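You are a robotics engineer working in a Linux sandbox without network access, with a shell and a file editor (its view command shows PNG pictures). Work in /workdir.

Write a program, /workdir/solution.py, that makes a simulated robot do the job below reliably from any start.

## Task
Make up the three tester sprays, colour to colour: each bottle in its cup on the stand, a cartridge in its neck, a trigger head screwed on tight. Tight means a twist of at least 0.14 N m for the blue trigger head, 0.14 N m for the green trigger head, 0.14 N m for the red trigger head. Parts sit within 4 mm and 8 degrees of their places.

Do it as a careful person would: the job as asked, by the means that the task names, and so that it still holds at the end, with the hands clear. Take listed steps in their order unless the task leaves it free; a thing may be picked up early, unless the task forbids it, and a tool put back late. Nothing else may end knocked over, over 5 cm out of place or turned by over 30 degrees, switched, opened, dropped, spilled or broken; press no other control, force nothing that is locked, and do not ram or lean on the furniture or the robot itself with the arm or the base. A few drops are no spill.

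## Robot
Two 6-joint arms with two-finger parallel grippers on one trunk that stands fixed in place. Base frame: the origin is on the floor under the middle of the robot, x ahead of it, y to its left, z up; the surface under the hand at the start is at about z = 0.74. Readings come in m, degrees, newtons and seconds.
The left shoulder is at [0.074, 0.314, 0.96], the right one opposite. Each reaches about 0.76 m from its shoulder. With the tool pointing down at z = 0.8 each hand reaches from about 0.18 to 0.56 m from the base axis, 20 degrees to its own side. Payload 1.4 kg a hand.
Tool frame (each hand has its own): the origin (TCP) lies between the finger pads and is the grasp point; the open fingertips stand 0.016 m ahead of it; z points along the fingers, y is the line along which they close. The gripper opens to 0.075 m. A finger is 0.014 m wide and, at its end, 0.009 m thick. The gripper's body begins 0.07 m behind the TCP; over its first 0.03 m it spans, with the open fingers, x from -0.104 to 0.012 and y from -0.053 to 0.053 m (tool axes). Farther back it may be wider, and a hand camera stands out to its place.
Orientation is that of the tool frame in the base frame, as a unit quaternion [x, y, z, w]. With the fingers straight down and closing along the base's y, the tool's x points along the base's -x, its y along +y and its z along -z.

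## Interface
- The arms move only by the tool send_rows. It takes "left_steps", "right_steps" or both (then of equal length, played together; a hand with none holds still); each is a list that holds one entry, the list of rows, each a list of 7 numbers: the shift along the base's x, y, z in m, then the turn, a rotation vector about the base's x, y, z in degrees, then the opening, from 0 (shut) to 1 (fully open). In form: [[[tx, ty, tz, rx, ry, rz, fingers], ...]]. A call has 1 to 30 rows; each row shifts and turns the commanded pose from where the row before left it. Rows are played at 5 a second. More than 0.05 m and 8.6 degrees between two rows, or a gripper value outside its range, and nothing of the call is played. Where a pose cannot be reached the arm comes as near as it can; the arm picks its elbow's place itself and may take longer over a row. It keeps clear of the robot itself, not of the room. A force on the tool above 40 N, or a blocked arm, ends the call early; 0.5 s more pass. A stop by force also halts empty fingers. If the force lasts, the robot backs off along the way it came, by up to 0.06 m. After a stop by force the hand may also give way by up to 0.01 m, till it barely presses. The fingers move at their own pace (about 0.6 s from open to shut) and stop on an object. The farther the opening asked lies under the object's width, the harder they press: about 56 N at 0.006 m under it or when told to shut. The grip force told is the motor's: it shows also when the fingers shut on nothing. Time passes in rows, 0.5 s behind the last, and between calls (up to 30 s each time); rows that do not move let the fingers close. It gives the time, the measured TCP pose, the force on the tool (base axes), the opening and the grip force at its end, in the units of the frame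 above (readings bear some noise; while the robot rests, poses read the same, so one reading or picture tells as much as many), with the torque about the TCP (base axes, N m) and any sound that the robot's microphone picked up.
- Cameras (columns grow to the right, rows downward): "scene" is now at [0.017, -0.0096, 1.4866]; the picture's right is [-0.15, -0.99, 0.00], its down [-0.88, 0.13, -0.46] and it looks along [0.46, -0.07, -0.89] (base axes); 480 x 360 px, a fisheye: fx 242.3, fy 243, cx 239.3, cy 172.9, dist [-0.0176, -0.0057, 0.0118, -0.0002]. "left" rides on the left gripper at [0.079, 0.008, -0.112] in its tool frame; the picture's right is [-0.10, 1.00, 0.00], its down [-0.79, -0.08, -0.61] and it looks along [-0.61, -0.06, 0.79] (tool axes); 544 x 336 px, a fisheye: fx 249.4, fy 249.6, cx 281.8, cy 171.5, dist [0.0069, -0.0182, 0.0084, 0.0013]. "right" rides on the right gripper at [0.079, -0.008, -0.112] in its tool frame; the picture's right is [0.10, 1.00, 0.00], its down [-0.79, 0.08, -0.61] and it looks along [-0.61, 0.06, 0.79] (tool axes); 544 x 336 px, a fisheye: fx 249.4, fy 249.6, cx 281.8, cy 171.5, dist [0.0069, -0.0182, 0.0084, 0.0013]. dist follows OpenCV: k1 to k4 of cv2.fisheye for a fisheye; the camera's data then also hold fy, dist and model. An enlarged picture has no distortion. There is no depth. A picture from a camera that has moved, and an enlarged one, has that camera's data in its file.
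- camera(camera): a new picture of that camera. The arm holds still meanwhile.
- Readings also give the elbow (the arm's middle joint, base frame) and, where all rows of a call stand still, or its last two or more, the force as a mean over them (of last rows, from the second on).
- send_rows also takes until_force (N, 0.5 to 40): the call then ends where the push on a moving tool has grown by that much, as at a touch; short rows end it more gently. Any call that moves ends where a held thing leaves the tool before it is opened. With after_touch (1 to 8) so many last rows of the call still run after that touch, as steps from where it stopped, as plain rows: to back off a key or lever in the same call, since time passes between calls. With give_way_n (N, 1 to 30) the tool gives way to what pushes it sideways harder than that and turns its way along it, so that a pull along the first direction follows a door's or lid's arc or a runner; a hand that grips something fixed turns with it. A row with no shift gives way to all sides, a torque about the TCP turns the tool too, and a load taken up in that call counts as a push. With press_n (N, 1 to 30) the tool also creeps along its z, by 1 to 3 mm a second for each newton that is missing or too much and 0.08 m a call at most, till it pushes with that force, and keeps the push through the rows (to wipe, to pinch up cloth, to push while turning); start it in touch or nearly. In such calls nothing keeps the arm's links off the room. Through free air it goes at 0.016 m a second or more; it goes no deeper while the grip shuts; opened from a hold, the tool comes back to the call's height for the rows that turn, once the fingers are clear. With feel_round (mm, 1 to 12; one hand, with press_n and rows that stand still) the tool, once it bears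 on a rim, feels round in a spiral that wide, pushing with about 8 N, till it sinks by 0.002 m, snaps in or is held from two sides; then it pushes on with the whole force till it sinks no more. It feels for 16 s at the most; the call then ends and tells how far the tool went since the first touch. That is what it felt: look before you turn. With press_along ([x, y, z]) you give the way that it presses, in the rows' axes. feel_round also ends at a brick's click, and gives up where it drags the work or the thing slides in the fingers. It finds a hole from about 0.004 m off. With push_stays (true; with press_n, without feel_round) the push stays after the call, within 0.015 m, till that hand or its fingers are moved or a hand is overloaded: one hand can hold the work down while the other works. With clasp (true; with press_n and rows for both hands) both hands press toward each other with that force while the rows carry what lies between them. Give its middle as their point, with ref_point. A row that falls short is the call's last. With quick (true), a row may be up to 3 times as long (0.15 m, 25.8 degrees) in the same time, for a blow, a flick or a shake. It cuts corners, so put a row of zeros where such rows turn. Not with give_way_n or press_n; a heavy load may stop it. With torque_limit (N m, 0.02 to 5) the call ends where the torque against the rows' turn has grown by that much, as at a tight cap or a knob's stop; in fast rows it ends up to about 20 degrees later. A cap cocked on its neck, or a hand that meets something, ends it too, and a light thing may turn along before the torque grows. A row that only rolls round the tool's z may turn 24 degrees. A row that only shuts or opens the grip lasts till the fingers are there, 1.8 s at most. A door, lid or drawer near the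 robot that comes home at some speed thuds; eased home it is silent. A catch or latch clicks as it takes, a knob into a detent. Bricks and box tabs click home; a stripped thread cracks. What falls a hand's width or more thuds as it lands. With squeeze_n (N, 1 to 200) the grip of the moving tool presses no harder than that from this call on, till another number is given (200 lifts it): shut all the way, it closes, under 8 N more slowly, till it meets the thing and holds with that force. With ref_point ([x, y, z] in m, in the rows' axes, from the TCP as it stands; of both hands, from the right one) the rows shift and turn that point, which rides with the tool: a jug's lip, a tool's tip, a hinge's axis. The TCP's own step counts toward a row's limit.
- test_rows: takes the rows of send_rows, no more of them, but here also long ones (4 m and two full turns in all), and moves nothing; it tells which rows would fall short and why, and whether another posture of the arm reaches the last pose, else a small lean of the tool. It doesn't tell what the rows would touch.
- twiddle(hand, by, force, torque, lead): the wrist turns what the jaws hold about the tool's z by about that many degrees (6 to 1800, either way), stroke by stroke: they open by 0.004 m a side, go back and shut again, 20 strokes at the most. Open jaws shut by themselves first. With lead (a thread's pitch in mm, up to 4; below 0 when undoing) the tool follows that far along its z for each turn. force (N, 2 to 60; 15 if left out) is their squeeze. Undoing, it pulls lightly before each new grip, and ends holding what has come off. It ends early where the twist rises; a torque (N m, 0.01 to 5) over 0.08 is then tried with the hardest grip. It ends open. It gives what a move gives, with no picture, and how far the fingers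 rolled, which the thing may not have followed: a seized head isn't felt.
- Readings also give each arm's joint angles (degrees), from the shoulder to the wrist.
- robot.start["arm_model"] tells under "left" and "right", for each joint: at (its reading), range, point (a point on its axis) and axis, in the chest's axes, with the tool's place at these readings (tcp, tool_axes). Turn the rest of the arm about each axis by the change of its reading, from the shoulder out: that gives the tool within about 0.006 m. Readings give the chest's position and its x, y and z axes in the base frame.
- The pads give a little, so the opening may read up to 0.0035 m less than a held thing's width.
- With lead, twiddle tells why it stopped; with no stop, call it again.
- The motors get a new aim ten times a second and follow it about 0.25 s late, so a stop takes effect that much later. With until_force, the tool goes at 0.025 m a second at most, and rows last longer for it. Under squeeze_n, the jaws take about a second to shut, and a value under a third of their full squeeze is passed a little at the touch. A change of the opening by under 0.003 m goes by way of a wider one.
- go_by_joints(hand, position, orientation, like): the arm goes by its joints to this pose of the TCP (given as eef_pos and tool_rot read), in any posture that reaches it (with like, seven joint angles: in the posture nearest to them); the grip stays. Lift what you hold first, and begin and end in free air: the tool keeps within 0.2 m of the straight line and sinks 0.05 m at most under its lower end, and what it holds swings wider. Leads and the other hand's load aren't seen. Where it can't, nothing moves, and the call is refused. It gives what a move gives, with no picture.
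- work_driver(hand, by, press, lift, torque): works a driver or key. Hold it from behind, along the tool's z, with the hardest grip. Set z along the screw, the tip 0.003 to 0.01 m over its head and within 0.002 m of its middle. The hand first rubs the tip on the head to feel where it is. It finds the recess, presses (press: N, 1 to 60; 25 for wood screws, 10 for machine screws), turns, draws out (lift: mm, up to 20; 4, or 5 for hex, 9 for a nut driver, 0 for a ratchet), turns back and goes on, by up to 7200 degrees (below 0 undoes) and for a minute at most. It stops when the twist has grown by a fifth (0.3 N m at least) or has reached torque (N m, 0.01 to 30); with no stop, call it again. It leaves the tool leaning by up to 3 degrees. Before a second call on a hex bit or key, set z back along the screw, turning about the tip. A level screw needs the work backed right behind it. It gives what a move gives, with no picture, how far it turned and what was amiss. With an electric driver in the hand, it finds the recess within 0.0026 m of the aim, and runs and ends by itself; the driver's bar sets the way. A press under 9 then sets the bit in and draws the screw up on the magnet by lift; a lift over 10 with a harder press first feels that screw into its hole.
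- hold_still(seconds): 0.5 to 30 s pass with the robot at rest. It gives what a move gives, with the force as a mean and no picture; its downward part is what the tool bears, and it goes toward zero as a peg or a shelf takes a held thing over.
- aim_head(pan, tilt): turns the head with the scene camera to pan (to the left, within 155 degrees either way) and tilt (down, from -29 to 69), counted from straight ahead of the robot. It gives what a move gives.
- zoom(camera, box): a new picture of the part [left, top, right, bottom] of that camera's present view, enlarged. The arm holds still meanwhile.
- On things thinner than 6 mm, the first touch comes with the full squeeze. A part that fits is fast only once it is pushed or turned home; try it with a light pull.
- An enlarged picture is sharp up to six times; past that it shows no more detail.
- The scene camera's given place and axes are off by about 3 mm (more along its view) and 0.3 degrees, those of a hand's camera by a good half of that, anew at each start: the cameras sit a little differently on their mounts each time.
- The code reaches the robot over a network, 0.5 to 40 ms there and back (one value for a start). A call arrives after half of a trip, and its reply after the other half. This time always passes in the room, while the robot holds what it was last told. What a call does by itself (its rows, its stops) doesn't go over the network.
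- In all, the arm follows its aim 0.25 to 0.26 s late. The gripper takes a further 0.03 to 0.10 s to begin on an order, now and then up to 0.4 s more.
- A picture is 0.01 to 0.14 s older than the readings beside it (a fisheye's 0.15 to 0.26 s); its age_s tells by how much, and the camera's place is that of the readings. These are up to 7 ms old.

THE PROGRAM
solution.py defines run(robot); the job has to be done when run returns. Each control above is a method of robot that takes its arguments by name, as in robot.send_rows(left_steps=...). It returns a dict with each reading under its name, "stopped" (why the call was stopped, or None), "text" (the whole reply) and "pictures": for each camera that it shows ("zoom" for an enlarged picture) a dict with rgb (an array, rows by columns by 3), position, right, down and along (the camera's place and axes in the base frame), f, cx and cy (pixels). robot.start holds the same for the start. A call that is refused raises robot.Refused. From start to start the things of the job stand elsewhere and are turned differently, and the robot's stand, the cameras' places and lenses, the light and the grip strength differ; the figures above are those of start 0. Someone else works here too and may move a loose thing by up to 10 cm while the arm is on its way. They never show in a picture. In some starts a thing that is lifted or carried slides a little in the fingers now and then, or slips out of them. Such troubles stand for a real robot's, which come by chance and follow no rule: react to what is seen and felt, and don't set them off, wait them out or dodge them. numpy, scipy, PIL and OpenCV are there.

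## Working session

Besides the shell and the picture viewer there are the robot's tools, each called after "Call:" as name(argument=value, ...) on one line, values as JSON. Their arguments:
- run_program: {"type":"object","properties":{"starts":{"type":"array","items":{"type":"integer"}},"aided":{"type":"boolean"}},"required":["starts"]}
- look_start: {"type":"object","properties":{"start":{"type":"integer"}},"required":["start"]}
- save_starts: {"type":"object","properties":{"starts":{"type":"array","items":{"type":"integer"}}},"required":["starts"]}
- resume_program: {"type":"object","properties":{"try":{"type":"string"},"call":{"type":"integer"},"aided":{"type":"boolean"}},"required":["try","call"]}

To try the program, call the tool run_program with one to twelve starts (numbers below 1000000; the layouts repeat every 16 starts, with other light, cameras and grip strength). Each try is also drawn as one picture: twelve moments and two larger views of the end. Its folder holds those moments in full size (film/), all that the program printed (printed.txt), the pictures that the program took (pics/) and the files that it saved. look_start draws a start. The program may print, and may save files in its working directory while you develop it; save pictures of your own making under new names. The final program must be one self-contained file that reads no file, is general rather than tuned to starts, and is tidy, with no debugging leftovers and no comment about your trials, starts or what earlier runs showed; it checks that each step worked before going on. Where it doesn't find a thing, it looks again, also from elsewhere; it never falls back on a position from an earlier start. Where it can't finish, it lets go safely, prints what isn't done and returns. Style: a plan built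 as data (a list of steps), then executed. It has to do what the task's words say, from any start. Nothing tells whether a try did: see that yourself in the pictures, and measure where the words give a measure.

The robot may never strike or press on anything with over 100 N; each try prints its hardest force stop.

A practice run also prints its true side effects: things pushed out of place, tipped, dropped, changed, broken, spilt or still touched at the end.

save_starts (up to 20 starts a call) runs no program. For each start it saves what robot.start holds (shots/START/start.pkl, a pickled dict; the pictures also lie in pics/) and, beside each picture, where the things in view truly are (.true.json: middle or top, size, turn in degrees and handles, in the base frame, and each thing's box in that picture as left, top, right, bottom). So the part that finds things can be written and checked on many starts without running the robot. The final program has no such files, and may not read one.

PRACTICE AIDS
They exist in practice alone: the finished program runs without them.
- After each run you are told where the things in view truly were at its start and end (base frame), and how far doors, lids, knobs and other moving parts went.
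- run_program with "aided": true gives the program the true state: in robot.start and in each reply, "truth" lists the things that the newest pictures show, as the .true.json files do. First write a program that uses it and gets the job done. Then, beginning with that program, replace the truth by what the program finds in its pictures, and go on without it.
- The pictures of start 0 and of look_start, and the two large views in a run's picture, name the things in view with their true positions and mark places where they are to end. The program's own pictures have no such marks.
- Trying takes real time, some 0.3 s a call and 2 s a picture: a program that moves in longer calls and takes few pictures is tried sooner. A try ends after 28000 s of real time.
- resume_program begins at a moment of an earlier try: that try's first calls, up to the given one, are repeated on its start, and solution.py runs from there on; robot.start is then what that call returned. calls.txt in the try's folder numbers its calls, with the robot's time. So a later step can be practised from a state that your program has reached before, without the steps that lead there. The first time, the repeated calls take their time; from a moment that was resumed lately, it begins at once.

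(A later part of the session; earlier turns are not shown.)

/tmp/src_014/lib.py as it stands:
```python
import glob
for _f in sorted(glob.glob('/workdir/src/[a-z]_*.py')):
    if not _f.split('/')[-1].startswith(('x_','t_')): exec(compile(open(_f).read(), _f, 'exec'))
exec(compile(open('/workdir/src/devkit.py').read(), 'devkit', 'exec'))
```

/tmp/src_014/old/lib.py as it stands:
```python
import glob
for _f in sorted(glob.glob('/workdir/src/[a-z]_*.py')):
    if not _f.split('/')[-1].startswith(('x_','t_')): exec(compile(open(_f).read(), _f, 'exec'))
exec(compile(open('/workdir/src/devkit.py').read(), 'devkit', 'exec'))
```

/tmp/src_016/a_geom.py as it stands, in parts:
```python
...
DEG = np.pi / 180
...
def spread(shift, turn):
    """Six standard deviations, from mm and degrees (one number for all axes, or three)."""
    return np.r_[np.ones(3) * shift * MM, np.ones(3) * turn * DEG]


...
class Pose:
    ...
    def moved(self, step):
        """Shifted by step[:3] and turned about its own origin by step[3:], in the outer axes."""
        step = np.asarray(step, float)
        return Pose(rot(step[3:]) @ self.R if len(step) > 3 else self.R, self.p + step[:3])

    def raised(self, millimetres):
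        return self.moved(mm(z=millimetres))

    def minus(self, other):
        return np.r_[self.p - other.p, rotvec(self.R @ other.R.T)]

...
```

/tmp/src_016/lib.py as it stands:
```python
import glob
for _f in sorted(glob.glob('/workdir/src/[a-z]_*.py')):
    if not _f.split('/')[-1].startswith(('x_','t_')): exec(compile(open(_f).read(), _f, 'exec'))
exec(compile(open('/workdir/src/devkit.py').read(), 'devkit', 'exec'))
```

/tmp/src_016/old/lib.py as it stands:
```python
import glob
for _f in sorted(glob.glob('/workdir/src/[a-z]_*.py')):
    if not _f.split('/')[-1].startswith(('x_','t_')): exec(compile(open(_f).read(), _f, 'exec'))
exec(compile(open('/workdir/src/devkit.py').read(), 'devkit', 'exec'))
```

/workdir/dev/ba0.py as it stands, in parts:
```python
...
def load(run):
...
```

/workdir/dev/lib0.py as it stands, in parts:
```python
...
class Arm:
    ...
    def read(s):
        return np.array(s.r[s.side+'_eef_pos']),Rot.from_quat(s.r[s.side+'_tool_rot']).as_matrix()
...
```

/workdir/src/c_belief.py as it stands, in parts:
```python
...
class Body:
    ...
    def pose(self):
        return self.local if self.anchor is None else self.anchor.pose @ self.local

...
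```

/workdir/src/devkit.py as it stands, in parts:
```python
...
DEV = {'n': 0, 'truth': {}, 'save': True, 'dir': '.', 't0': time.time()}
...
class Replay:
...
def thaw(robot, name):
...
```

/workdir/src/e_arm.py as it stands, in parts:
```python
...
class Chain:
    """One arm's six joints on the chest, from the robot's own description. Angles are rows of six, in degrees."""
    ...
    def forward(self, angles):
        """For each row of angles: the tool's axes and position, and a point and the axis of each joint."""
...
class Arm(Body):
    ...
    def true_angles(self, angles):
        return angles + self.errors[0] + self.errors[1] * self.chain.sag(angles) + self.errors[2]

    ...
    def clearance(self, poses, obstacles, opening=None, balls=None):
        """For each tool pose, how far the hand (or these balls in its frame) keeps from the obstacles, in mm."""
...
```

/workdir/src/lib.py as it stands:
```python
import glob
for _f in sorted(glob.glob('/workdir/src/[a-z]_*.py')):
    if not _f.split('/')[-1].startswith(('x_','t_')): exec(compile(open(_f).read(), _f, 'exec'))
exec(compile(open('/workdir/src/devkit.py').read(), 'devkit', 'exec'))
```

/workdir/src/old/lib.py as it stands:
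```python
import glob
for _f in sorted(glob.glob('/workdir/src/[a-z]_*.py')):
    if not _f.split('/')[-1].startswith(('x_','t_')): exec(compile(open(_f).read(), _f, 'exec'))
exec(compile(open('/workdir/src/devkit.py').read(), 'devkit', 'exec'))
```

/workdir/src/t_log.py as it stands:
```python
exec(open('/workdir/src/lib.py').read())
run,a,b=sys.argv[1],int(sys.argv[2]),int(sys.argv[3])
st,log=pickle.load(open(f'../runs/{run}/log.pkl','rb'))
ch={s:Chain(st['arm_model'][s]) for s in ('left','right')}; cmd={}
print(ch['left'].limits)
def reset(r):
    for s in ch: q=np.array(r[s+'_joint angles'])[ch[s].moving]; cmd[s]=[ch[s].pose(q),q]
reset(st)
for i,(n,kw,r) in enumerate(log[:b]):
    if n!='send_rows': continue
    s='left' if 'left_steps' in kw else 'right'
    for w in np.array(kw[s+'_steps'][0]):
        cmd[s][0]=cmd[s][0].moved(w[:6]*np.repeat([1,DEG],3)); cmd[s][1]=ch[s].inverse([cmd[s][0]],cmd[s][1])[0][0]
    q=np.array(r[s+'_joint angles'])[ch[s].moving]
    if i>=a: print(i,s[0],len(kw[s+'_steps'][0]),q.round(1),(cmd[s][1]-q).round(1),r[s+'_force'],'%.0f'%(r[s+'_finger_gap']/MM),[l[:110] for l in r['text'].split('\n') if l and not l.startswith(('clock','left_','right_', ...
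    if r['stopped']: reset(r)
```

```bash
cd /workdir/src; sed -n 35,80p ../runs/019_start1002/notes.txt | cut -c1-220; python3 t_log.py 019_start1002 40 66 | cut -c1-260
```

```text
    confirm 0.7 1.0 [('board', 86), ('red bottle', 71)] [0.87]
    part moved by [ 1.99 -2.08  0.09  0.29  0.26  0.33] [-3.1  4.1 -0. ] dyaw -0 lean 0.1/0
    look 17 left [bcup:62] 139s
    confirm 0.0 0.0 [('red bottle', 72)] [0.83]
    look 18 left [bcup:62 rbot:69] 142s
    confirm 0.7 0.0 [('red bottle', 69)] [0.83]
    look 19 left [bcup:62] 145s
    confirm 0.7 1.0 [('red bottle', 73)] [0.84]
    part moved by [-0.72 -0.35 -0.39  0.15 -0.16 -0.02] [-2.8  4.2 -0.1] dyaw -0 lean 0.1/0
         creep [-0.09  0.2  -0.15 -0.33 -0.01  0.33]
    at grip [ 0.09 -0.2   0.15  0.33  0.01 -0.33]
    gap 25.0 [ 0.58 -1.    0.18  0.13 -0.13 -0.56] 58.2 [-2.8  5.2 -0.1] dyaw -0 lean 0.1/0
    route 5 0
    look 20 left+rightZ [bcup:63 rbot:77] 179s
    confirm 0.0 0.0 [('stand', 77), ('red bottle', 77)] [0.87 0.79]
    slid [-0.14 -0.4   0.84 -0.04 -0.64 -0.39] gap 25.0 [-3.3  2.7  0.6] dyaw -0 lean 0.6/1
         creep [ 1.31 -2.89  1.71 -0.26 -0.62 -0.22]
         creep [ 0.82 -2.21  1.09 -0.41 -0.27 -0.19]
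         creep [-2.3   1.48 -1.81  0.18  0.42 -0.15]
         creep [-2.05  1.85 -1.51  0.12  0.49 -0.1 ]
    look 21 left+rightZ [bcup:61 rbot:79] 201s
    confirm 0.0 0.0 [('stand', 75), ('red bottle', 79)] [0.86 0.78]
    slid [ 0.2   0.03 -0.08 -0.06  0.08 -0.08] gap 25.0 [-3.3  4.8 -0.4] dyaw 1 lean 0.5/1
    miss [ 0.49  1.35 -1.19] lean 0.5 sd [0.26 0.31 0.33]
    sink 18.7 [-0.57 -0.47  1.24 -0.05 -0.04  0.13] [7.9, -8.6, 1.8] [-4.2  4.1  0.1] dyaw 1 lean 0.4/1
    sink -1.5 [-1.02 -0.53  3.57 -0.05 -0.07  0.08] [8.1, -7.9, 1.2] [-4.6  4.   0.2] dyaw 1 lean 0.4/1
    ! left hand out of reach, approached as far as the arm can: row 1 (row 1: the arm can't take that pose from this posture; short by 0.0 m and 3.0 degrees)
    look 22 left+rightZ [bcup:62] 224s
    confirm 0.0 0.0 [('red bottle', 88)] [0.87 0.84]
    seen [-0.21 -0.34 -0.88] lean 0.2 yaw 1.3 [-4.   4.3 -0.8] dyaw 2 lean 0.2/0
    STEP 1 transfer green bottle clock 75.8 call 45
    grip green bottle left [ 23.01 -10.    35.  ]
    look 23 left [] 249s
    confirm 0.0 0.0 [('board', 90), ('green bottle', 84)] [0.89]
    part moved by [ 0.41  0.81  0.86 -0.06  0.03 -0.28] [-2.5  3.3 -0.1] dyaw 0 lean 0.1/0
    look 24 left [bcup:69] 256s
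    confirm 0.0 0.0 [('green bottle', 84)] [0.87]
    part moved by [-0.99  1.75  0.37 -0.24 -0.22 -0.1 ] [-2.5  3.5 -0.1] dyaw 0 lean 0.1/0
         creep [-0.62 -1.4  -1.26 -1.02 -2.91  0.69]
         creep [-0.13  0.29  1.68 -0.42 -3.57  1.  ]
    at grip [ 0.13 -0.29 -1.68  0.42  3.57 -1.  ]
    gap 25.1 [ 0.13 -0.39 -1.48  0.42  3.56 -1.01] 58.4 [-2.5  3.5 -0.1] dyaw 0 lean 0.1/0
    MOVED blue tester bottle [0.46, 0.353, 0.816] -90.0 -> [0.457, 0.353, 0.816] -90.0
    look 25 left+rightZ [bcup:68 gbot:86] 283s
    confirm 0.0 0.0 [('stand', 79), ('green bottle', 86)] [0.93 0.82]
    slid [ 1.97  0.09 -0.66 -0.09  0.08 -0.1 ] gap 25.1 [-2.7  4.5  0.8] dyaw -0 lean 3.0/3
[[-148.  -88.    2.  -88.    2. -118.]
 [ 173.  118.  175.   88.  178.  118.]]
40 l 4 [46.  53.1 50.2 50.7 99.1 15.7] [ 0.3 -2.3  1.3 -2.1  0.8  0.5] [8.1, -7.9, 1.2] 25 ["left joints allow a turn about the tool's z of: [140.0, -100.0]"]
41 l 1 [45.9 53.3 49.9 50.9 99.1 15.6] [ 0.4 -2.5  1.6 -2.3  0.8  0.6] [0.5, 0.3, -0.3] 52 ["left hand out of reach, approached as far as the arm can: row 1 (row 1: the arm can't take that pose from this"]
42 l 5 [45.9 48.6 48.6 51.9 99.  15.7] [ 0.4 -5.6  9.1 -7.5  1.   0.5] [6.9, -7.0, 1.9] 52 ["left joints allow a turn about the tool's z of: [130.0, -100.0]"]
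45 r 3 [-16.6 -14.1 108.2  76.   49.9 -75.9] [-0.7  0.8 -1.2  1.4 -1.1 -1.7] [-2.4, 3.4, -3.9] 75 ["right joints allow a turn about the tool's z of: [210.0, -40.0]"]
46 l 17 [ -7.8  33.3  78.6  40.3  81.5 -15.1] [-0.6 -0.8  3.1 -3.6 -2.3 -0.2] [-8.7, -1.8, -2.4] 52 ["left joints allow a turn about the tool's z of: [100.0, -140.0]"]
48 l 4 [ -7.8  34.7  82.6  35.   81.4 -15.3] [-0.7 -0.6  5.2 -6.8 -2.2  0.1] [-0.1, -0.6, 2.1] 52 ["left joints allow a turn about the tool's z of: [100.0, -140.0]"]
50 l 3 [ -7.9  35.5  83.   33.4  81.4 -15.4] [-0.7 -0.9  5.8 -7.2 -2.1  0.2] [1.0, 0.1, 3.0] 52 ["left joints allow a turn about the tool's z of: [100.0, -140.0]"]
51 l 2 [ -7.9  36.1  82.4  34.1  80.8 -15.4] [-0.9 -0.8  3.4 -4.2 -2.4  0.2] [-7.6, -2.3, -1.4] 52 ["left joints allow a turn about the tool's z of: [100.0, -140.0]"]
52 l 1 [ -7.9  36.1  82.4  34.1  80.8 -15.4] [-0.9 -0.8  3.4 -4.2 -2.4  0.2] [-6.2, -1.2, 1.0] 25 ["left joints allow a turn about the tool's z of: [100.0, -140.0]"]
53 l 5 [ -7.9  32.9  76.7  42.3  80.5 -14.7] [-1.1 -4.2  3.2 -3.9 -2.4  1.8] [-0.2, -1.5, -4.8] 25 ["left joints allow a turn about the tool's z of: [100.0, -130.0]"]
54 l 18 [34.9 43.5 32.7 78.9 97.9 13.9] [ 0.2 -5.4 11.9 -7.8  1.7  1. ] [-5.4, 5.3, -3.4] 25 ["left joints allow a turn about the tool's z of: [130.0, -100.0]"]
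57 l 11 [34.4 36.2 71.1 47.7 97.8 13.7] [ 0.6 -1.4  6.5 -7.6  1.7  1.1] [0.9, 1.3, 2.3] 25 ["left joints allow a turn about the tool's z of: [130.0, -100.0]"]
58 l 2 [34.5 37.7 70.  47.9 97.8 13.7] [ 0.7 -1.7  4.2 -5.2  2.   1.3] [-7.3, 6.4, -3.0] 25 ["left joints allow a turn about the tool's z of: [130.0, -100.0]"]
59 l 2 [34.9 39.3 67.7 48.6 98.5 14.2] [ 0.6 -1.9  4.8 -4.8  1.7  1.1] [-7.9, 6.6, -2.4] 25 ["left joints allow a turn about the tool's z of: [130.0, -100.0]"]
60 l 2 [34.9 40.6 65.6 50.1 98.5 14.1] [ 0.6 -1.7  4.6 -4.8  1.9  1.2] [-7.8, 6.8, -2.5] 25 ["left joints allow a turn about the tool's z of: [130.0, -100.0]"]
61 l 2 [34.9 42.3 62.7 52.1 98.9 14.4] [ 0.7 -2.   5.4 -5.2  1.8  1. ] [-8.4, 6.7, -3.0] 25 ["left joints allow a turn about the tool's z of: [130.0, -100.0]"]
64 l 6 [34.3 36.3 71.5 47.5 97.  13.3] [ 0.7 -1.5  6.6 -7.5  2.   1.3] [1.6, 0.1, 2.0] 25 ["left joints allow a turn about the tool's z of: [130.0, -100.0]"]
65 l 2 [34.7 37.6 70.  47.7 97.8 13.8] [ 0.6 -1.6  4.3 -4.5  1.7  1.1] [-6.0, 6.1, -3.1] 25 ["left joints allow a turn about the tool's z of: [130.0, -100.0]"]
```

```bash
cd /workdir/src; cat > t_short.py <<'EOF'
exec(open('/workdir/src/lib.py').read())
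import glob
for run in sys.argv[1:]:
    st,log=pickle.load(open(f'../runs/{run}/log.pkl','rb'))
    for i,(n,kw,r) in enumerate(log):
        ks=[k for k in r if 'reach' in k]
        if ks:
            s='left' if 'left_steps' in kw else 'right'
            print(run,i,len(kw[s+'_steps'][0]),{k:r[k] for k in ks},r[s+'_joint angles'],r[s+'_finger_gap'], r['clock']-log[i-1][2].get('clock',0))
            if not DEV.get('once'):
                DEV['once']=1
                for j in (i-1,i,i+1):
                    print(np.array(log[j][1][s+'_steps'][0])*[1000,1000,1000,1,1,1,1]); print('\n'.join(l for l in log[j][2]['text'].split('\n') if not l.startswith(('right','truth')))[:900])
EOF
python3 t_short.py 019_start1002 019_start1000 | cut -c1-420; grep -l "out of reach" ../runs/01[5-9]*/notes.txt
```

```text
019_start1002 41 1 {'left hand out of reach, approached as far as the arm can': "row 1 (row 1: the arm can't take that pose from this posture; short by 0.0 m and 3.0 degrees)"} [45.9, 53.3, 0.0, 49.9, 50.9, 99.1, 15.6] 0.0522 1.7999999999999972
[[ 0.17 -0.21 -6.76  0.01  0.01  0.    0.  ]
 [ 0.19 -0.23 -6.72 -0.   -0.    0.    0.  ]
 [ 0.19 -0.23 -6.71 -0.   -0.    0.    0.  ]
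 [ 0.    0.    0.    0.    0.    0.    0.  ]]
clock: 72.5
left_eef_pos: [0.4533, -0.086, 0.8867]
left_tool_rot: [0.236, 0.942, -0.049, 0.233]
left_force: [8.1, -7.9, 1.2]
left_ft_torque: [0.06, 0.11, -0.05]
left_finger_gap: 0.025
left_grasp_force: 58.0
left_joint angles: [46.0, 53.1, 0.0, 50.2, 50.7, 99.1, 15.7]
left_elbow: [0.2224, 0.1316, 1.1186]
left joints allow a turn about the tool's z of: [140.0, -100.0]
chest position: [0.0, -0.0001, 0.96]
chest axes: [[1.0, 0.0, 0.0], [0.0, 1.0, 0.0], [0.0, 0.0, 1.0]]
head pan, tilt: [0.0, 55.9]
[[0.   0.   0.   0.   0.   0.   0.69]]
clock: 74.3
left_eef_pos: [0.454, -0.0854, 0.8859]
left_tool_rot: [0.237, 0.942, -0.048, 0.231]
left_force: [0.5, 0.3, -0.3]
left_mean force: [0.61, -0.73, 0.11]
left_ft_torque: [-0.01, 0.05, -0.02]
left_finger_gap: 0.0522
left_grasp_force: 0.0
left_joint angles: [45.9, 53.3, 0.0, 49.9, 50.9, 99.1, 15.6]
left_elbow: [0.22, 0.1309, 1.1145]
left hand out of reach, approached as far as the arm can: row 1 (row 1: the arm can't take that pose from this posture; short by 0.0 m and 3.0 degrees)
left joints allow a turn about the tool's z of: [130.0, -100.0]
chest position: [0.0, -0.0001, 0.96]
chest axes: [[1.0, 0.0, 0.0], [0.0, 1.0, 0.0], [0.0, 0.0, 1.0]]
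head pan, tilt: [0.0, 55.9]
[[-0.33  0.41 10.51 -1.02 -1.01  0.01  0.69]
 [-0.29  0.36 10.62 -1.04 -1.02  0.01  0.69]
 [-0.28  0.35 10.66 -1.04 -1.02  0.01  0.69]
 [-0.26  0.33 10.68 -1.04 -1.02  0.01  0.69]
 [ 0.    0.    0.    0.    0.    0.    0.69]]
clock: 75.8
left_eef_pos: [0.4569, -0.0891, 0.9365]
left_tool_rot: [0.23, 0.933, -0.071, 0.267]
left_force: [6.9, -7.0, 1.9]
left_ft_torque: [-0.03, 0.02, -0.03]
left_finger_gap: 0.0522
left_grasp_force: 0.1
left_joint angles: [45.9, 48.6, 0.0, 48.6, 51.9, 99.0, 15.7]
left_elbow: [0.2135, 0.1429, 1.1355]
left joints allow a turn about the tool's z of: [130.0, -100.0]
chest position: [0.0, -0.0001, 0.96]
chest axes: [[1.0, 0.0, 0.0], [0.0, 1.0, 0.0], [0.0, 0.0, 1.0]]
head pan, tilt: [0.0, 55.9]
019_start1002 151 10 {'left hand out of reach, approached as far as the arm can': 'row 8 (row 8: joint 4 at its end (1 is at the shoulder); short by 0.009 m and 0.0 degrees)'} [33.7, 56.1, 0.0, 17.5, 86.1, 96.0, 12.2] 0.0251 2.3000000000000114
019_start1000 339 1 {'left hand out of reach, approached as far as the arm can': "row 1 (row 1: the arm can't take that pose from this posture; short by 0.0 m and 8.0 degrees)"} [36.9, 57.6, 0.0, 23.7, 65.5, 58.1, -53.2] 0.0496 1.5
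../runs/019_start1000/notes.txt
../runs/019_start1002/notes.txt
```

```bash
cd /workdir/src; python3 t_log.py 019_start1000 334 352 | cut -c1-150; sed -i 's/    if r\[.stopped.\]: reset(r)/    if r["stopped"]: reset(r)\n    if os.environ.get("RS") and any("reach" in k for k in r): cmd[s]=[ch[s].pose(q),q]/' t_log.py; echo; RS=1 python3 t_log.py 019_start1000 338 352 | cut -c1-120; echo;  RS=1 python3 t_log.py 019_start1002 40 62 | cut -c1-120
```

```text
[[-148.  -88.    2.  -88.    2. -118.]
 [ 173.  118.  175.   88.  178.  118.]]
334 l 15 [42.5 33.5 70.4 27.7 84.5 -6.9] [ 0.3  1.5 -1.3  1.5  1.3  1.6] [-6.6, 7.0, -2.9] 50 ["left joints allow a turn about the tool's z of: [110.0
336 l 5 [42.5 39.1 65.6 33.3 85.  -6.3] [ 0.5  2.  -1.7  1.2  1.1  1.4] [-7.0, 6.3, -2.9] 50 ["left joints allow a turn about the tool's z of: [110.0,
337 l 1 [42.6 39.1 65.5 33.4 85.1 -6.2] [ 0.4  2.  -1.6  1.1  1.   1.3] [-2.7, 4.9, 0.1] 23 ["left joints allow a turn about the tool's z of: [110.0, 
338 l 9 [ 36.9  58.2  23.4  65.6  58.1 -52.9] [-0.1  3.8  1.2  3.5 -0.9 -0.7] [-2.2, 2.6, 5.4] 23 ["left joints allow a turn about the tool's z of: [6
339 l 1 [ 36.9  57.6  23.7  65.5  58.1 -53.2] [-0.1  4.4  0.9  3.6 -0.9 -0.4] [-4.1, 2.6, -2.2] 50 ["left hand out of reach, approached as far as the 
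340 l 4 [ 36.9  39.6  61.2  39.4  58.3 -53.1] [ -0.3   8.1 -21.1  17.6  -1.7  -0.4] [8.1, -6.7, 1.9] 50 ["left joints allow a turn about the tool's z 
341 l 15 [-17.8 -24.  115.5  68.1  48.2 -77.3] [ 1.4  6.2 -7.7  8.8  1.9 -1.1] [1.1, -0.9, -2.8] 75 ["left joints allow a turn about the tool's z of: 
342 r 11 [ 22.3  29.6  70.3  59.5  64.2 -56.4] [-0.1  1.5 -1.5  1.4  1.  -1.3] [-7.4, -2.5, -2.5] 49 ["right joints allow a turn about the tool's z of
344 r 5 [ 22.2  37.3  64.3  65.1  64.2 -59.7] [ 0.1  1.1 -0.5  0.5  0.9 -0.6] [-7.8, -2.3, -2.4] 49 ["right joints allow a turn about the tool's z of:
345 r 1 [ 22.1  37.3  64.2  65.3  64.2 -59.7] [ 0.2  1.1 -0.4  0.3  0.9 -0.6] [-9.0, -3.8, 0.4] 23 ["right joints allow a turn about the tool's z of: 
346 r 22 [ 32.2  46.7  48.   82.8 116.3  87.7] [ 0.3  1.5 -0.7  0.9  1.5  1.6] [-9.2, -6.8, 0.4] 23 ["right joints allow a turn about the tool's z of:
347 r 1 [ 32.2  46.7  48.   83.  117.   88.5] [ 0.3  1.5 -0.7  0.7  0.8  0.8] [-6.7, -6.1, -2.1] 50 ["right joints allow a turn about the tool's z of:
348 r 4 [ 32.1  39.2  53.8  78.  117.3  88.6] [ 0.5 -1.6  0.2 -0.6  1.   0.9] [9.0, 6.5, 3.0] 50 ["right joints allow a turn about the tool's z of: [2
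349 r 30 [ 24.8  39.2  53.   81.   70.5 -99.1] [-0.3  0.9 -0.2  0.4 -1.1 -1.1] [-9.7, -2.1, -4.3] 50 ["right joints allow a turn about the tool's z of
351 r 5 [  25.1   45.7   49.1   83.9   71.2 -100.1] [ 0.5  1.4 -1.   0.9  0.9 -0.2] [-8.8, -3.8, -3.4] 50 ["right joints allow a turn about the tool's

[[-148.  -88.    2.  -88.    2. -118.]
 [ 173.  118.  175.   88.  178.  118.]]
338 l 9 [ 36.9  58.2  23.4  65.6  58.1 -52.9] [-0.1  3.8  1.2  3.5 -0.9 -0.7] [-2.2, 2.6, 5.4] 23 ["left joints allow a 
339 l 1 [ 36.9  57.6  23.7  65.5  58.1 -53.2] [-0.1  4.4  0.9  3.6 -0.9 -0.4] [-4.1, 2.6, -2.2] 50 ["left hand out of re
340 l 4 [ 36.9  39.6  61.2  39.4  58.3 -53.1] [ -0.2   6.4 -25.9  15.2  -0.7   0.1] [8.1, -6.7, 1.9] 50 ["left joints al
341 l 15 [-17.8 -24.  115.5  68.1  48.2 -77.3] [  3.    3.8 -15.4   8.2   0.3   2.8] [1.1, -0.9, -2.8] 75 ["left joints 
342 r 11 [ 22.3  29.6  70.3  59.5  64.2 -56.4] [-0.1  1.5 -1.5  1.4  1.  -1.3] [-7.4, -2.5, -2.5] 49 ["right joints allo
344 r 5 [ 22.2  37.3  64.3  65.1  64.2 -59.7] [ 0.1  1.1 -0.5  0.5  0.9 -0.6] [-7.8, -2.3, -2.4] 49 ["right joints allow
345 r 1 [ 22.1  37.3  64.2  65.3  64.2 -59.7] [ 0.2  1.1 -0.4  0.3  0.9 -0.6] [-9.0, -3.8, 0.4] 23 ["right joints allow 
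346 r 22 [ 32.2  46.7  48.   82.8 116.3  87.7] [ 0.3  1.5 -0.7  0.9  1.5  1.6] [-9.2, -6.8, 0.4] 23 ["right joints allow
347 r 1 [ 32.2  46.7  48.   83.  117.   88.5] [ 0.3  1.5 -0.7  0.7  0.8  0.8] [-6.7, -6.1, -2.1] 50 ["right joints allow
348 r 4 [ 32.1  39.2  53.8  78.  117.3  88.6] [ 0.5 -1.6  0.2 -0.6  1.   0.9] [9.0, 6.5, 3.0] 50 ["right joints allow a 
349 r 30 [ 24.8  39.2  53.   81.   70.5 -99.1] [-0.3  0.9 -0.2  0.4 -1.1 -1.1] [-9.7, -2.1, -4.3] 50 ["right joints allo
351 r 5 [  25.1   45.7   49.1   83.9   71.2 -100.1] [ 0.5  1.4 -1.   0.9  0.9 -0.2] [-8.8, -3.8, -3.4] 50 ["right joints

[[-148.  -88.    2.  -88.    2. -118.]
 [ 173.  118.  175.   88.  178.  118.]]
40 l 4 [46.  53.1 50.2 50.7 99.1 15.7] [ 0.3 -2.3  1.3 -2.1  0.8  0.5] [8.1, -7.9, 1.2] 25 ["left joints allow a turn ab
41 l 1 [45.9 53.3 49.9 50.9 99.1 15.6] [ 0.4 -2.5  1.6 -2.3  0.8  0.6] [0.5, 0.3, -0.3] 52 ["left hand out of reach, app
42 l 5 [45.9 48.6 48.6 51.9 99.  15.7] [-0.  -3.6  8.4 -5.6  0.1 -0.1] [6.9, -7.0, 1.9] 52 ["left joints allow a turn ab
45 r 3 [-16.6 -14.1 108.2  76.   49.9 -75.9] [-0.7  0.8 -1.2  1.4 -1.1 -1.7] [-2.4, 3.4, -3.9] 75 ["right joints allow a
46 l 17 [ -7.8  33.3  78.6  40.3  81.5 -15.1] [-0.8  2.1  1.4 -1.7 -1.2 -1.7] [-8.7, -1.8, -2.4] 52 ["left joints allow 
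48 l 4 [ -7.8  34.7  82.6  35.   81.4 -15.3] [-1.   2.4  3.1 -4.7 -1.2 -1.4] [-0.1, -0.6, 2.1] 52 ["left joints allow a 
50 l 3 [ -7.9  35.5  83.   33.4  81.4 -15.4] [-0.9  2.2  3.7 -5.  -1.1 -1.3] [1.0, 0.1, 3.0] 52 ["left joints allow a tu
51 l 2 [ -7.9  36.1  82.4  34.1  80.8 -15.4] [-1.1  2.3  1.2 -2.1 -1.4 -1.3] [-7.6, -2.3, -1.4] 52 ["left joints allow a
52 l 1 [ -7.9  36.1  82.4  34.1  80.8 -15.4] [-1.1  2.3  1.2 -2.1 -1.4 -1.3] [-6.2, -1.2, 1.0] 25 ["left joints allow a 
53 l 5 [ -7.9  32.9  76.7  42.3  80.5 -14.7] [-1.4 -1.5  1.8 -2.  -1.5  0.2] [-0.2, -1.5, -4.8] 25 ["left joints allow a
54 l 18 [34.9 43.5 32.7 78.9 97.9 13.9] [-0.4 -4.2 13.2 -7.1  0.9  0.2] [-5.4, 5.3, -3.4] 25 ["left joints allow a turn 
57 l 11 [34.4 36.2 71.1 47.7 97.8 13.7] [ 0.1  0.9  5.7 -6.   0.9  0.3] [0.9, 1.3, 2.3] 25 ["left joints allow a turn ab
58 l 2 [34.5 37.7 70.  47.9 97.8 13.7] [ 0.2  0.6  3.4 -3.6  1.2  0.6] [-7.3, 6.4, -3.0] 25 ["left joints allow a turn a
59 l 2 [34.9 39.3 67.7 48.6 98.5 14.2] [ 0.   0.5  3.9 -3.1  0.9  0.3] [-7.9, 6.6, -2.4] 25 ["left joints allow a turn a
60 l 2 [34.9 40.6 65.6 50.1 98.5 14.1] [ 0.1  0.7  3.7 -3.1  1.1  0.4] [-7.8, 6.8, -2.5] 25 ["left joints allow a turn a
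61 l 2 [34.9 42.3 62.7 52.1 98.9 14.4] [ 0.2  0.4  4.4 -3.5  1.   0.2] [-8.4, 6.7, -3.0] 25 ["left joints allow a turn a
```

```bash
cd /workdir/src; sed -i 's/if os.environ.get("RS") and any("reach" in k for k in r): cmd\[s\]=\[ch\[s\].pose(q),q\]/if os.environ.get("RS") and any("reach" in k for k in r): print("   diff", cmd[s][0].minus(ch[s].pose(q))\/spread(1,1)); cmd[s][0]=Pose(ch[s].pose(q).R,cmd[s][0].p)/' t_log.py;  RS=1 python3 t_log.py 019_start1000 338 362 | grep -v " r " | cut -c1-120; echo;  RS=1 python3 t_log.py 019_start1002 36 62 | cut -c1-120
```

```text
[[-148.  -88.    2.  -88.    2. -118.]
 [ 173.  118.  175.   88.  178.  118.]]
338 l 9 [ 36.9  58.2  23.4  65.6  58.1 -52.9] [-0.1  3.8  1.2  3.5 -0.9 -0.7] [-2.2, 2.6, 5.4] 23 ["left joints allow a 
339 l 1 [ 36.9  57.6  23.7  65.5  58.1 -53.2] [-0.1  4.4  0.9  3.6 -0.9 -0.4] [-4.1, 2.6, -2.2] 50 ["left hand out of re
   diff [-13.43   8.3  -52.15   4.67   7.34  -0.62]
340 l 4 [ 36.9  39.6  61.2  39.4  58.3 -53.1] [-0.  -3.6  3.3 -4.1 -0.6  0.2] [8.1, -6.7, 1.9] 50 ["left joints allow a 
341 l 15 [-17.8 -24.  115.5  68.1  48.2 -77.3] [-0.6 -1.2 -0.4  1.2 -1.1 -1.8] [1.1, -0.9, -2.8] 75 ["left joints allow 
359 l 3 [-15.8 -18.4 110.3  72.7  51.9 -71.3] [ 0.6  0.6 -1.   1.3  1.2  1.1] [-4.1, -0.6, -5.0] 75 ["left joints allow 

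[[-148.  -88.    2.  -88.    2. -118.]
 [ 173.  118.  175.   88.  178.  118.]]
36 l 2 [45.8 54.4 39.6 59.9 99.  15.5] [ 0.5 -2.5  1.1 -1.5  0.9  0.7] [7.9, -7.4, 1.6] 25 ["left joints allow a turn ab
39 l 4 [45.9 53.4 45.5 55.1 99.1 15.7] [ 0.4 -2.4  1.1 -1.8  0.8  0.5] [7.9, -8.6, 1.8] 25 ["left joints allow a turn ab
40 l 4 [46.  53.1 50.2 50.7 99.1 15.7] [ 0.3 -2.3  1.3 -2.1  0.8  0.5] [8.1, -7.9, 1.2] 25 ["left joints allow a turn ab
41 l 1 [45.9 53.3 49.9 50.9 99.1 15.6] [ 0.4 -2.5  1.6 -2.3  0.8  0.6] [0.5, 0.3, -0.3] 52 ["left hand out of reach, app
   diff [ 2.67 -5.59 16.92 -2.04 -2.56  0.52]
42 l 5 [45.9 48.6 48.6 51.9 99.  15.7] [ 0.2 -1.1  0.1  0.2  0.3  0.1] [6.9, -7.0, 1.9] 52 ["left joints allow a turn ab
45 r 3 [-16.6 -14.1 108.2  76.   49.9 -75.9] [-0.7  0.8 -1.2  1.4 -1.1 -1.7] [-2.4, 3.4, -3.9] 75 ["right joints allow a
46 l 17 [ -7.8  33.3  78.6  40.3  81.5 -15.1] [-0.1  1.8 -2.1  1.9 -0.9 -1.1] [-8.7, -1.8, -2.4] 52 ["left joints allow 
48 l 4 [ -7.8  34.7  82.6  35.   81.4 -15.3] [-0.2  1.7  0.4 -1.3 -0.9 -0.7] [-0.1, -0.6, 2.1] 52 ["left joints allow a 
50 l 3 [ -7.9  35.5  83.   33.4  81.4 -15.4] [-0.2  1.3  1.1 -1.7 -0.7 -0.6] [1.0, 0.1, 3.0] 52 ["left joints allow a tu
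51 l 2 [ -7.9  36.1  82.4  34.1  80.8 -15.4] [-0.4  1.6 -1.5  1.3 -1.  -0.6] [-7.6, -2.3, -1.4] 52 ["left joints allow a
52 l 1 [ -7.9  36.1  82.4  34.1  80.8 -15.4] [-0.4  1.6 -1.5  1.3 -1.  -0.6] [-6.2, -1.2, 1.0] 25 ["left joints allow a 
53 l 5 [ -7.9  32.9  76.7  42.3  80.5 -14.7] [-0.6 -1.4 -2.1  1.8 -1.2  0.8] [-0.2, -1.5, -4.8] 25 ["left joints allow a
54 l 18 [34.9 43.5 32.7 78.9 97.9 13.9] [ 0.   1.8 -1.6  1.8  1.   0.5] [-5.4, 5.3, -3.4] 25 ["left joints allow a turn 
57 l 11 [34.4 36.2 71.1 47.7 97.8 13.7] [ 0.4  1.7  0.5 -1.6  1.1  0.6] [0.9, 1.3, 2.3] 25 ["left joints allow a turn ab
58 l 2 [34.5 37.7 70.  47.9 97.8 13.7] [ 0.5  1.6 -2.   1.   1.3  0.9] [-7.3, 6.4, -3.0] 25 ["left joints allow a turn a
59 l 2 [34.9 39.3 67.7 48.6 98.5 14.2] [ 0.4  1.5 -1.6  1.5  1.   0.7] [-7.9, 6.6, -2.4] 25 ["left joints allow a turn a
60 l 2 [34.9 40.6 65.6 50.1 98.5 14.1] [ 0.4  1.9 -2.1  1.6  1.3  0.8] [-7.8, 6.8, -2.5] 25 ["left joints allow a turn a
61 l 2 [34.9 42.3 62.7 52.1 98.9 14.4] [ 0.5  1.6 -1.6  1.3  1.1  0.6] [-8.4, 6.7, -3.0] 25 ["left joints allow a turn a
```

```bash
cd /workdir/src; cat > t_short2.py <<'EOF'
exec(open('/workdir/src/lib.py').read())
import glob
out=[]
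for run in sys.argv[1:]:
    st,log=pickle.load(open(f'../runs/{run}/log.pkl','rb'))
    ch={s:Chain(st['arm_model'][s]) for s in ('left','right')}; cmd={}
    def reset(r):
        for s in ch: q=np.array(r[s+'_joint angles'])[ch[s].moving]; cmd[s]=ch[s].pose(q)
    reset(st); gap={s:75 for s in ch}
    for i,(n,kw,r) in enumerate(log):
        if n!='send_rows': continue
        s='left' if 'left_steps' in kw else 'right'
        rows=np.array(kw[s+'_steps'][0])
        for w in rows: cmd[s]=cmd[s].moved(w[:6]*np.repeat([1,DEG],3))
        q=np.array(r[s+'_joint angles'])[ch[s].moving]; d=cmd[s].minus(ch[s].pose(q))/spread(1,1)
        ev=any('reach' in k for k in r)
        if not r['stopped']: out.append((len(rows)==1,np.linalg.norm(d[3:]),np.linalg.norm(d[:3]),ev,run[-4:],i,rows[-1,6]>0.1))
        if ev: break
        if r['stopped']: reset(r)
for one in (True,False):
    o=sorted([x for x in out if x[0]==one],key=lambda x:-x[1]); print(one,len(o),np.percentile([x[1] for x in o],[50,90,99]))
    for x in o[:14]: print('  %.1f deg %.0f mm'%x[1:3],*x[3:])
EOF
python3 t_short2.py $(cd ../runs; ls -d 019_start*/ | tr -d /)
```

```text
True 483 [1.49 2.09 3.06]
  8.7 deg 54 mm True 1000 339 True
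  3.5 deg 23 mm False 1007 45 True
  3.3 deg 18 mm True 1002 41 True
  3.1 deg 19 mm False 1009 44 True
  3.1 deg 12 mm False 1008 218 True
  3.1 deg 12 mm False 1009 256 True
  3.0 deg 21 mm False 1009 368 True
  3.0 deg 30 mm False 1004 85 False
  2.9 deg 11 mm False 1008 210 True
  2.9 deg 12 mm False 1003 272 True
  2.9 deg 10 mm False 1000 331 True
  2.8 deg 10 mm False 1006 332 True
  2.8 deg 21 mm False 1000 42 True
  2.8 deg 31 mm False 1004 221 False
False 2635 [1.79 3.19 4.31]
  8.2 deg 50 mm False 1000 338 False
  7.2 deg 64 mm False 1009 354 False
  5.1 deg 36 mm False 1007 140 False
  5.1 deg 35 mm False 1007 141 False
  5.0 deg 33 mm False 1001 214 False
  4.8 deg 29 mm False 1008 185 False
  4.8 deg 13 mm False 1000 274 False
  4.7 deg 28 mm False 1008 186 False
  4.7 deg 30 mm False 1009 38 False
  4.7 deg 28 mm False 1008 182 False
  4.7 deg 31 mm False 1001 213 False
  4.7 deg 30 mm False 1004 33 False
  4.6 deg 30 mm False 1004 32 False
  4.6 deg 30 mm False 1010 216 False
```

```bash
cd /workdir/src; python3 t_log.py 019_start1009 340 364 | cut -c1-110; grep -n "STEP" ../runs/019_start1009/notes.txt | tail -4; awk '/STEP 10/,/STEP 11/' ../runs/019_start1009/notes.txt | grep -v "look\|confirm" | cut -c1-200 | head -40
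```

```text
[[-148.  -88.    2.  -88.    2. -118.]
 [ 173.  118.  175.   88.  178.  118.]]
340 r 1 [ 33.2  36.   68.1  53.1  74.3 -23.8] [0.  0.  0.  0.  0.1 0.1] [-0.7, 0.0, -0.8] 50 ["right joints al
341 r 4 [ 32.6  29.9  71.6  49.4  73.4 -23.4] [-0.2 -2.1  1.4 -1.7 -1.   0.7] [7.3, 4.5, 2.9] 50 ["right joint
344 r 12 [-13.8 -21.7 113.9  65.4  55.9 -45.8] [-0.  -1.  -1.4  1.4 -1.2 -1. ] [0.1, 1.3, -3.3] 75 ["right joi
345 l 21 [60.9 44.1 68.4  8.1 83.3 -1.9] [ 1.2  2.3 -1.8  1.4  0.7  0.7] [-4.7, 10.4, -1.4] 52 ["left joints a
347 l 8 [59.3 50.5 74.8 -3.6 72.2 -8.8] [-0.3  1.9  0.1 -1.2 -1.2 -1.2] [-1.3, -0.7, 2.8] 52 ["left joints all
349 l 3 [59.  51.3 74.8 -4.1 70.3 -9.7] [-0.4  1.9  0.2 -1.6 -0.8 -1. ] [-1.3, 1.1, 2.3] 52 ["left joints allo
350 l 2 [58.9 51.5 74.8 -5.  70.1 -9.9] [-0.5  1.7  0.2 -1.9 -0.7 -0.8] [-2.0, 3.2, 1.3] 52 ["left joints allo
351 l 2 [58.8 51.5 74.8 -6.1 70.1 -9.8] [-0.5  1.7  0.2 -1.3 -0.9 -0.9] [-1.0, 1.8, 2.2] 52 ["left joints allo
352 l 2 [58.6 51.5 74.8 -6.1 69.6 -9.9] [-0.5  1.7  0.4 -1.3 -0.9 -0.8] [-2.9, 2.7, 1.2] 52 ["left joints allo
353 l 1 [58.6 51.5 74.8 -6.1 69.5 -9.9] [-0.5  1.7  0.4 -1.3 -0.8 -0.8] [-2.1, 1.1, 1.1] 34 ["left joints allo
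354 l 11 [61.7 44.1 63.9 16.6 88.1  0.6] [ 1.5 -3.5 -2.8 -0.9  0.4  0.9] [2.2, 1.8, -6.9] 34 ["left joints all
355 l 9 [ 52.3  38.8  49.6  38.7 123.7  24. ] [-0.   1.7 -1.5  1.9  1.3  1.3] [-5.8, 8.9, -5.8] 34 ["left join
358 l 9 [ 52.9  36.2  65.5  26.1 123.8  24.7] [-0.5  2.  -0.1 -1.3  1.2  0.8] [-1.1, 0.1, 2.1] 34 ["left joint
359 l 2 [ 52.7  36.5  65.5  26.1 124.4  24.8] [-0.5  1.7 -0.1 -2.   1.2  0.7] [-2.1, 2.8, -0.4] 34 ["left join
360 l 2 [ 52.7  36.5  65.5  25.6 124.7  24.9] [-0.5  1.7 -0.1 -2.1  1.1  0.6] [-1.3, 3.0, 1.3] 34 ["left joint
361 l 2 [ 52.7  36.7  65.5  25.6 124.7  24.9] [-0.5  1.5 -0.1 -2.3  1.1  0.7] [-3.2, 4.4, -0.6] 34 ["left join
362 l 2 [ 52.7  36.7  65.5  25.1 124.7  24.9] [-0.5  1.5 -0.1 -2.   1.1  0.7] [-2.2, 2.9, 0.5] 34 ["left joint
371:    STEP 8 transfer green head clock 488.4 call 266
405:    STEP 9 tighten green head clock 534.5 call 294
452:    STEP 10 transfer red head clock 659.4 call 344
488:    STEP 11 tighten red head clock 705.1 call 372
    STEP 10 transfer red head clock 659.4 call 344
    grip red head left [ 21.05 -79.03  60.  ]
    part moved by [-2.6  -1.25  0.01  0.1  -0.34  0.11] [ 1.8 -1.5  0.4] dyaw -0 lean 0.2/0
    part moved by [-0.57  0.23 -0.64  0.03 -0.07 -0.09] [ 1.8 -1.4  0.4] dyaw -0 lean 0.2/0
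         creep [ 3.38 -2.33  5.4  -0.58 -0.47  0.25]
         creep [ 1.9  -0.8   3.71  0.09 -0.03  0.46]
         creep [0.35 1.64 0.61 1.02 0.41 0.41]
         creep [-1.07  0.58  1.02  1.08  0.26  0.59]
    at grip [ 1.07 -0.58 -1.02 -1.08 -0.26 -0.59]
    gap 33.8 [ 1.07 -0.69 -0.93 -1.12 -0.23 -0.65] 51.1 [ 0.8 -1.4 -0.6] dyaw 1 lean 0.2/0
    MOVED sprayer board [0.434, -0.279, 0.796] -88.0 -> [0.436, -0.26, 0.796] -95.0
    slid [ 1.2   0.02  0.44  0.11 -0.04  0.14] gap 33.8 [ 4.8 -0.   1.9] dyaw 0 lean 0.3/1
         creep [ 5.29  0.99  3.85 -0.23 -0.38  0.31]
         creep [ 2.31 -2.31  5.8  -0.53 -0.24 -0.43]
         creep [ 0.2  -1.12  4.35 -0.16  0.18 -0.72]
         creep [ 0.23 -0.98  6.47 -0.29  0.06 -0.71]
    slid [ 0.41  0.02 -0.25  0.02  0.69  0.06] gap 33.8 [ 3.1  0.4 -0.4] dyaw 0 lean 0.4/1
    miss [-0.7  -1.03 -5.43] lean 0.4 sd [1.43 1.25 0.32]
    sink 106 [ 1.26 -0.98  2.19 -0.48 -0.37  0.04] [-0.6, -1.7, 2.0] [ 3.8  0.9 -0.6] dyaw 0 lean 0.6/1
    sink -1.5 [ 0.3   2.28  1.    0.32 -0.    0.39] [-0.4, 0.8, 3.7] [ 2.7  0.8 -0.5] dyaw 0 lean 0.4/0
    turned 25 of 25, all 25 0 [1.94 0.76 3.14] [4.4, -5.3, -1.1] 0.13
    seen [  0.3   -0.33 126.18] lean 0.7 yaw 40.0 [ 1.9 -1.6 -0.3] dyaw 1 lean 0.4/0
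    STEP 11 tighten red head clock 705.1 call 372
```

```bash
cd /workdir/src; grep -n -B14 -A3 "out of reach" ../runs/019_start1000/notes.txt | grep -v "look\|confirm" | cut -c1-200; python3 - <<'EOF'
import pickle,numpy as np
np.set_printoptions(precision=1,suppress=True,linewidth=200)
st,log=pickle.load(open('/workdir/runs/019_start1000/log.pkl','rb'))
kw,r=log[338][1:]
print(np.array(kw['left_steps'][0])*[1000,1000,1000,1,1,1,1], {k:v for k,v in kw.items() if k!='left_steps'}, r['clock']-log[337][2]['clock'], r['stopped'])
EOF
```

```text
411-    stroke right [108.  28.   0.] done 45
414-    head [  0.2    0.17 125.7 ] yaw 7.7 [ 0.6 -2.   0.1] dyaw -0 lean 0.3/0
415-    at grip [-0.17 -0.49  1.27 -0.19  0.02  0.07]
416-    gap 22.7 [-0.18 -0.49  1.76 -0.28  0.27 -0.03] 54.6 [ 1.6 -2.  -0.9] dyaw -1 lean 0.3/1
417-    turned 160 of 160, all 205 0 [2.52 2.75 2.23] [-7.3, -5.9, 0.1] 0.09
418-    stroke left [-52.  38.   0.] done 205
421-    head [  0.24   0.14 124.66] yaw -151.9 [-0.1 -1.8  0.1] dyaw -1 lean 0.3/0
422-    at grip [ 0.79  1.19  2.25  0.02 -0.12  0.06]
423-    gap 22.8 [ 0.69  1.2   2.27  0.08 -0.1   0.17] 55.2 [-1.1 -2.8  0.1] dyaw -1 lean 0.3/1
424-    turned 45 of 45, all 250 0 [12.99 -8.61 34.36] [-2.2, 2.6, 5.4] 0.15
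425:    ! left hand out of reach, approached as far as the arm can: row 1 (row 1: the arm can't take that pose from this posture; short by 0.0 m and 8.0 degrees)
426-    stroke right [83. 28.  0.] done 250
[[ 1.6  1.2 -0.5 -0.  -0.3 -4.8  0. ]
 [ 1.6  1.2 -0.5 -0.  -0.3 -4.8  0. ]
 [ 0.8  0.6 -0.5  0.2 -0.3 -7.   0. ]
 [ 0.8  0.5 -0.7  0.2 -0.3 -7.   0. ]
 [ 0.7  0.4 -0.9  0.2 -0.3 -7.   0. ]
 [ 0.6  0.4 -1.1  0.2 -0.2 -7.   0. ]
 [ 0.4  0.4 -1.4  0.2 -0.2 -7.   0. ]
 [-0.   0.3 -0.8  0.1 -0.1 -3.   0. ]
 [ 0.   0.   0.   0.   0.   0.   0. ]] {'torque_limit': 0.3} 2.5 None
```

```bash
cd /workdir/src; awk 'NR<425 && /STEP/' ../runs/019_start1000/notes.txt | tail -1; sed -n 419,432p ../runs/019_start1000/notes.txt | cut -c1-160; cat > t_x.py <<'EOF'
exec(open('/workdir/src/lib.py').read())
R=Replay('019_start1000')
for i in (336,337,338,339,340): r=R.log[i][2]; print(i,r['left_eef_pos'],r['left_elbow'],r['left_ft_torque'],r['right_eef_pos'],r['clock'])
cell=thaw(R,'/workdir/runs/019_start1000/cell11.pkl')
for b in cell.things: print(b.name,b.pose.p.round(3),round(b.pose.yaw))
arm=cell.arms['left']
for i in (337,338):
    q=np.array(R.log[i][2]['left_joint angles'])[arm.chain.moving]
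    P=arm.anchor.pose@arm.chain.pose(arm.true_angles(q)); print(P.p,P.heading,180-P.lean)
    for dz in (0,-34): print([(b.name,int(arm.clearance([P.raised(dz)],[b],23)[0])) for b in cell.things if arm.clearance([P.raised(dz)],[b],23)[0]<50])
    print(arm.chain.forward(q)[2][0]+[0,0,.96])
EOF
python3 t_x.py; ls ../runs/019_start1000/film | head -20
```

```text
    STEP 11 tighten red head clock 602.3 call 325
    look 90 left [] 1614s
    confirm 0.0 0.0 [('stand', 96), ('red head', 98)] [0.84]
    head [  0.24   0.14 124.66] yaw -151.9 [-0.1 -1.8  0.1] dyaw -1 lean 0.3/0
    at grip [ 0.79  1.19  2.25  0.02 -0.12  0.06]
    gap 22.8 [ 0.69  1.2   2.27  0.08 -0.1   0.17] 55.2 [-1.1 -2.8  0.1] dyaw -1 lean 0.3/1
    turned 45 of 45, all 250 0 [12.99 -8.61 34.36] [-2.2, 2.6, 5.4] 0.15
    ! left hand out of reach, approached as far as the arm can: row 1 (row 1: the arm can't take that pose from this posture; short by 0.0 m and 8.0 degrees)
    stroke right [83. 28.  0.] done 250
    look 91 right [bcup:68] 1652s
    confirm 0.0 0.0 [('stand', 93), ('red head', 94)] [0.94]
    head [  0.22   0.28 124.21] yaw 165.1 [ 0.2 -2.4 -0.3] dyaw 1 lean 0.2/0
    at grip [ 0.38  0.93  1.37 -0.33 -0.13  0.65]
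    gap 22.9 [ 0.37  0.63  1.57 -0.34 -0.07  0.62] 54.8 [ 1.2 -2.4 -0.3] dyaw 1 lean 0.2/0
    turned 140 of 140, all 390 0 [-0.2   1.06  1.71] [-9.2, -6.8, 0.4] 0.07
336 [0.4711, -0.0905, 0.9535] [0.1975, 0.176, 1.1663] [-0.08, -0.07, -0.09] [0.3005, -0.2895, 1.0333] 639.5
337 [0.471, -0.0905, 0.9535] [0.1975, 0.176, 1.1663] [-0.03, -0.08, -0.11] [0.3006, -0.2896, 1.0335] 640.5
338 [0.4906, -0.0962, 0.9834] [0.256, 0.1522, 1.0988] [0.2, 0.0, 0.15] [0.3006, -0.2899, 1.0338] 643.0
339 [0.4904, -0.0955, 0.9877] [0.255, 0.1545, 1.1007] [0.03, -0.03, 0.01] [0.3007, -0.2899, 1.034] 644.5
340 [0.481, -0.088, 0.9793] [0.2107, 0.1867, 1.1629] [0.07, 0.07, 0.0] [0.3008, -0.2899, 1.0342] 645.9
stand [0.45 0.03 0.74] -78
board [0.45 0.31 0.74] -92
rack [ 0.45 -0.26  0.74] -92
blue cup [0.43 0.14 0.75] -78
green cup [0.45 0.03 0.75] -78
red cup [ 0.48 -0.09  0.75] -78
blue bottle [0.43 0.14 0.75] -82
green bottle [0.45 0.03 0.75] -81
red bottle [ 0.48 -0.09  0.75] -80
blue cartridge [0.43 0.14 0.84] -102
green cartridge [0.45 0.03 0.84] -122
red cartridge [ 0.48 -0.09  0.84] -171
blue head [0.43 0.14 0.87] 60
green head [0.45 0.03 0.87] 57
red head [ 0.48 -0.09  0.88] -72
[ 0.47 -0.08  0.94] -51.17208943708507 37.509726174492556
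[('red bottle', 37), ('red cartridge', 26), ('green head', 43), ('red head', -5)]
[('blue bottle', 49), ('green bottle', 38), ('red bottle', 3), ('green cartridge', 30), ('red cartridge', -3), ('green head', 25), ('red head', -14)]
[[ 0.06  0.3   0.92]
 [ 0.07  0.29  0.96]
 [ 0.2   0.17  1.16]
 [ 0.38  0.    1.16]
 [ 0.44 -0.05  1.13]
 [ 0.43 -0.05  1.08]]
[ 0.49 -0.09  0.97] -96.45144603680288 41.62460147070826
[('green head', 42), ('red head', 12)]
[('red bottle', 35), ('green cartridge', 49), ('red cartridge', 23), ('green head', 12), ('red head', -16)]
[[ 0.06  0.3   0.92]
 [ 0.08  0.29  0.96]
 [ 0.26  0.15  1.1 ]
 [ 0.44  0.01  1.19]
 [ 0.5  -0.03  1.15]
 [ 0.48 -0.04  1.11]]
00_0s.png
01_23s.png
02_50s.png
03_86s.png
04_116s.png
05_159s.png
06_204s.png
07_268s.png
08_336s.png
09_467s.png
10_581s.png
11_701s.png
```

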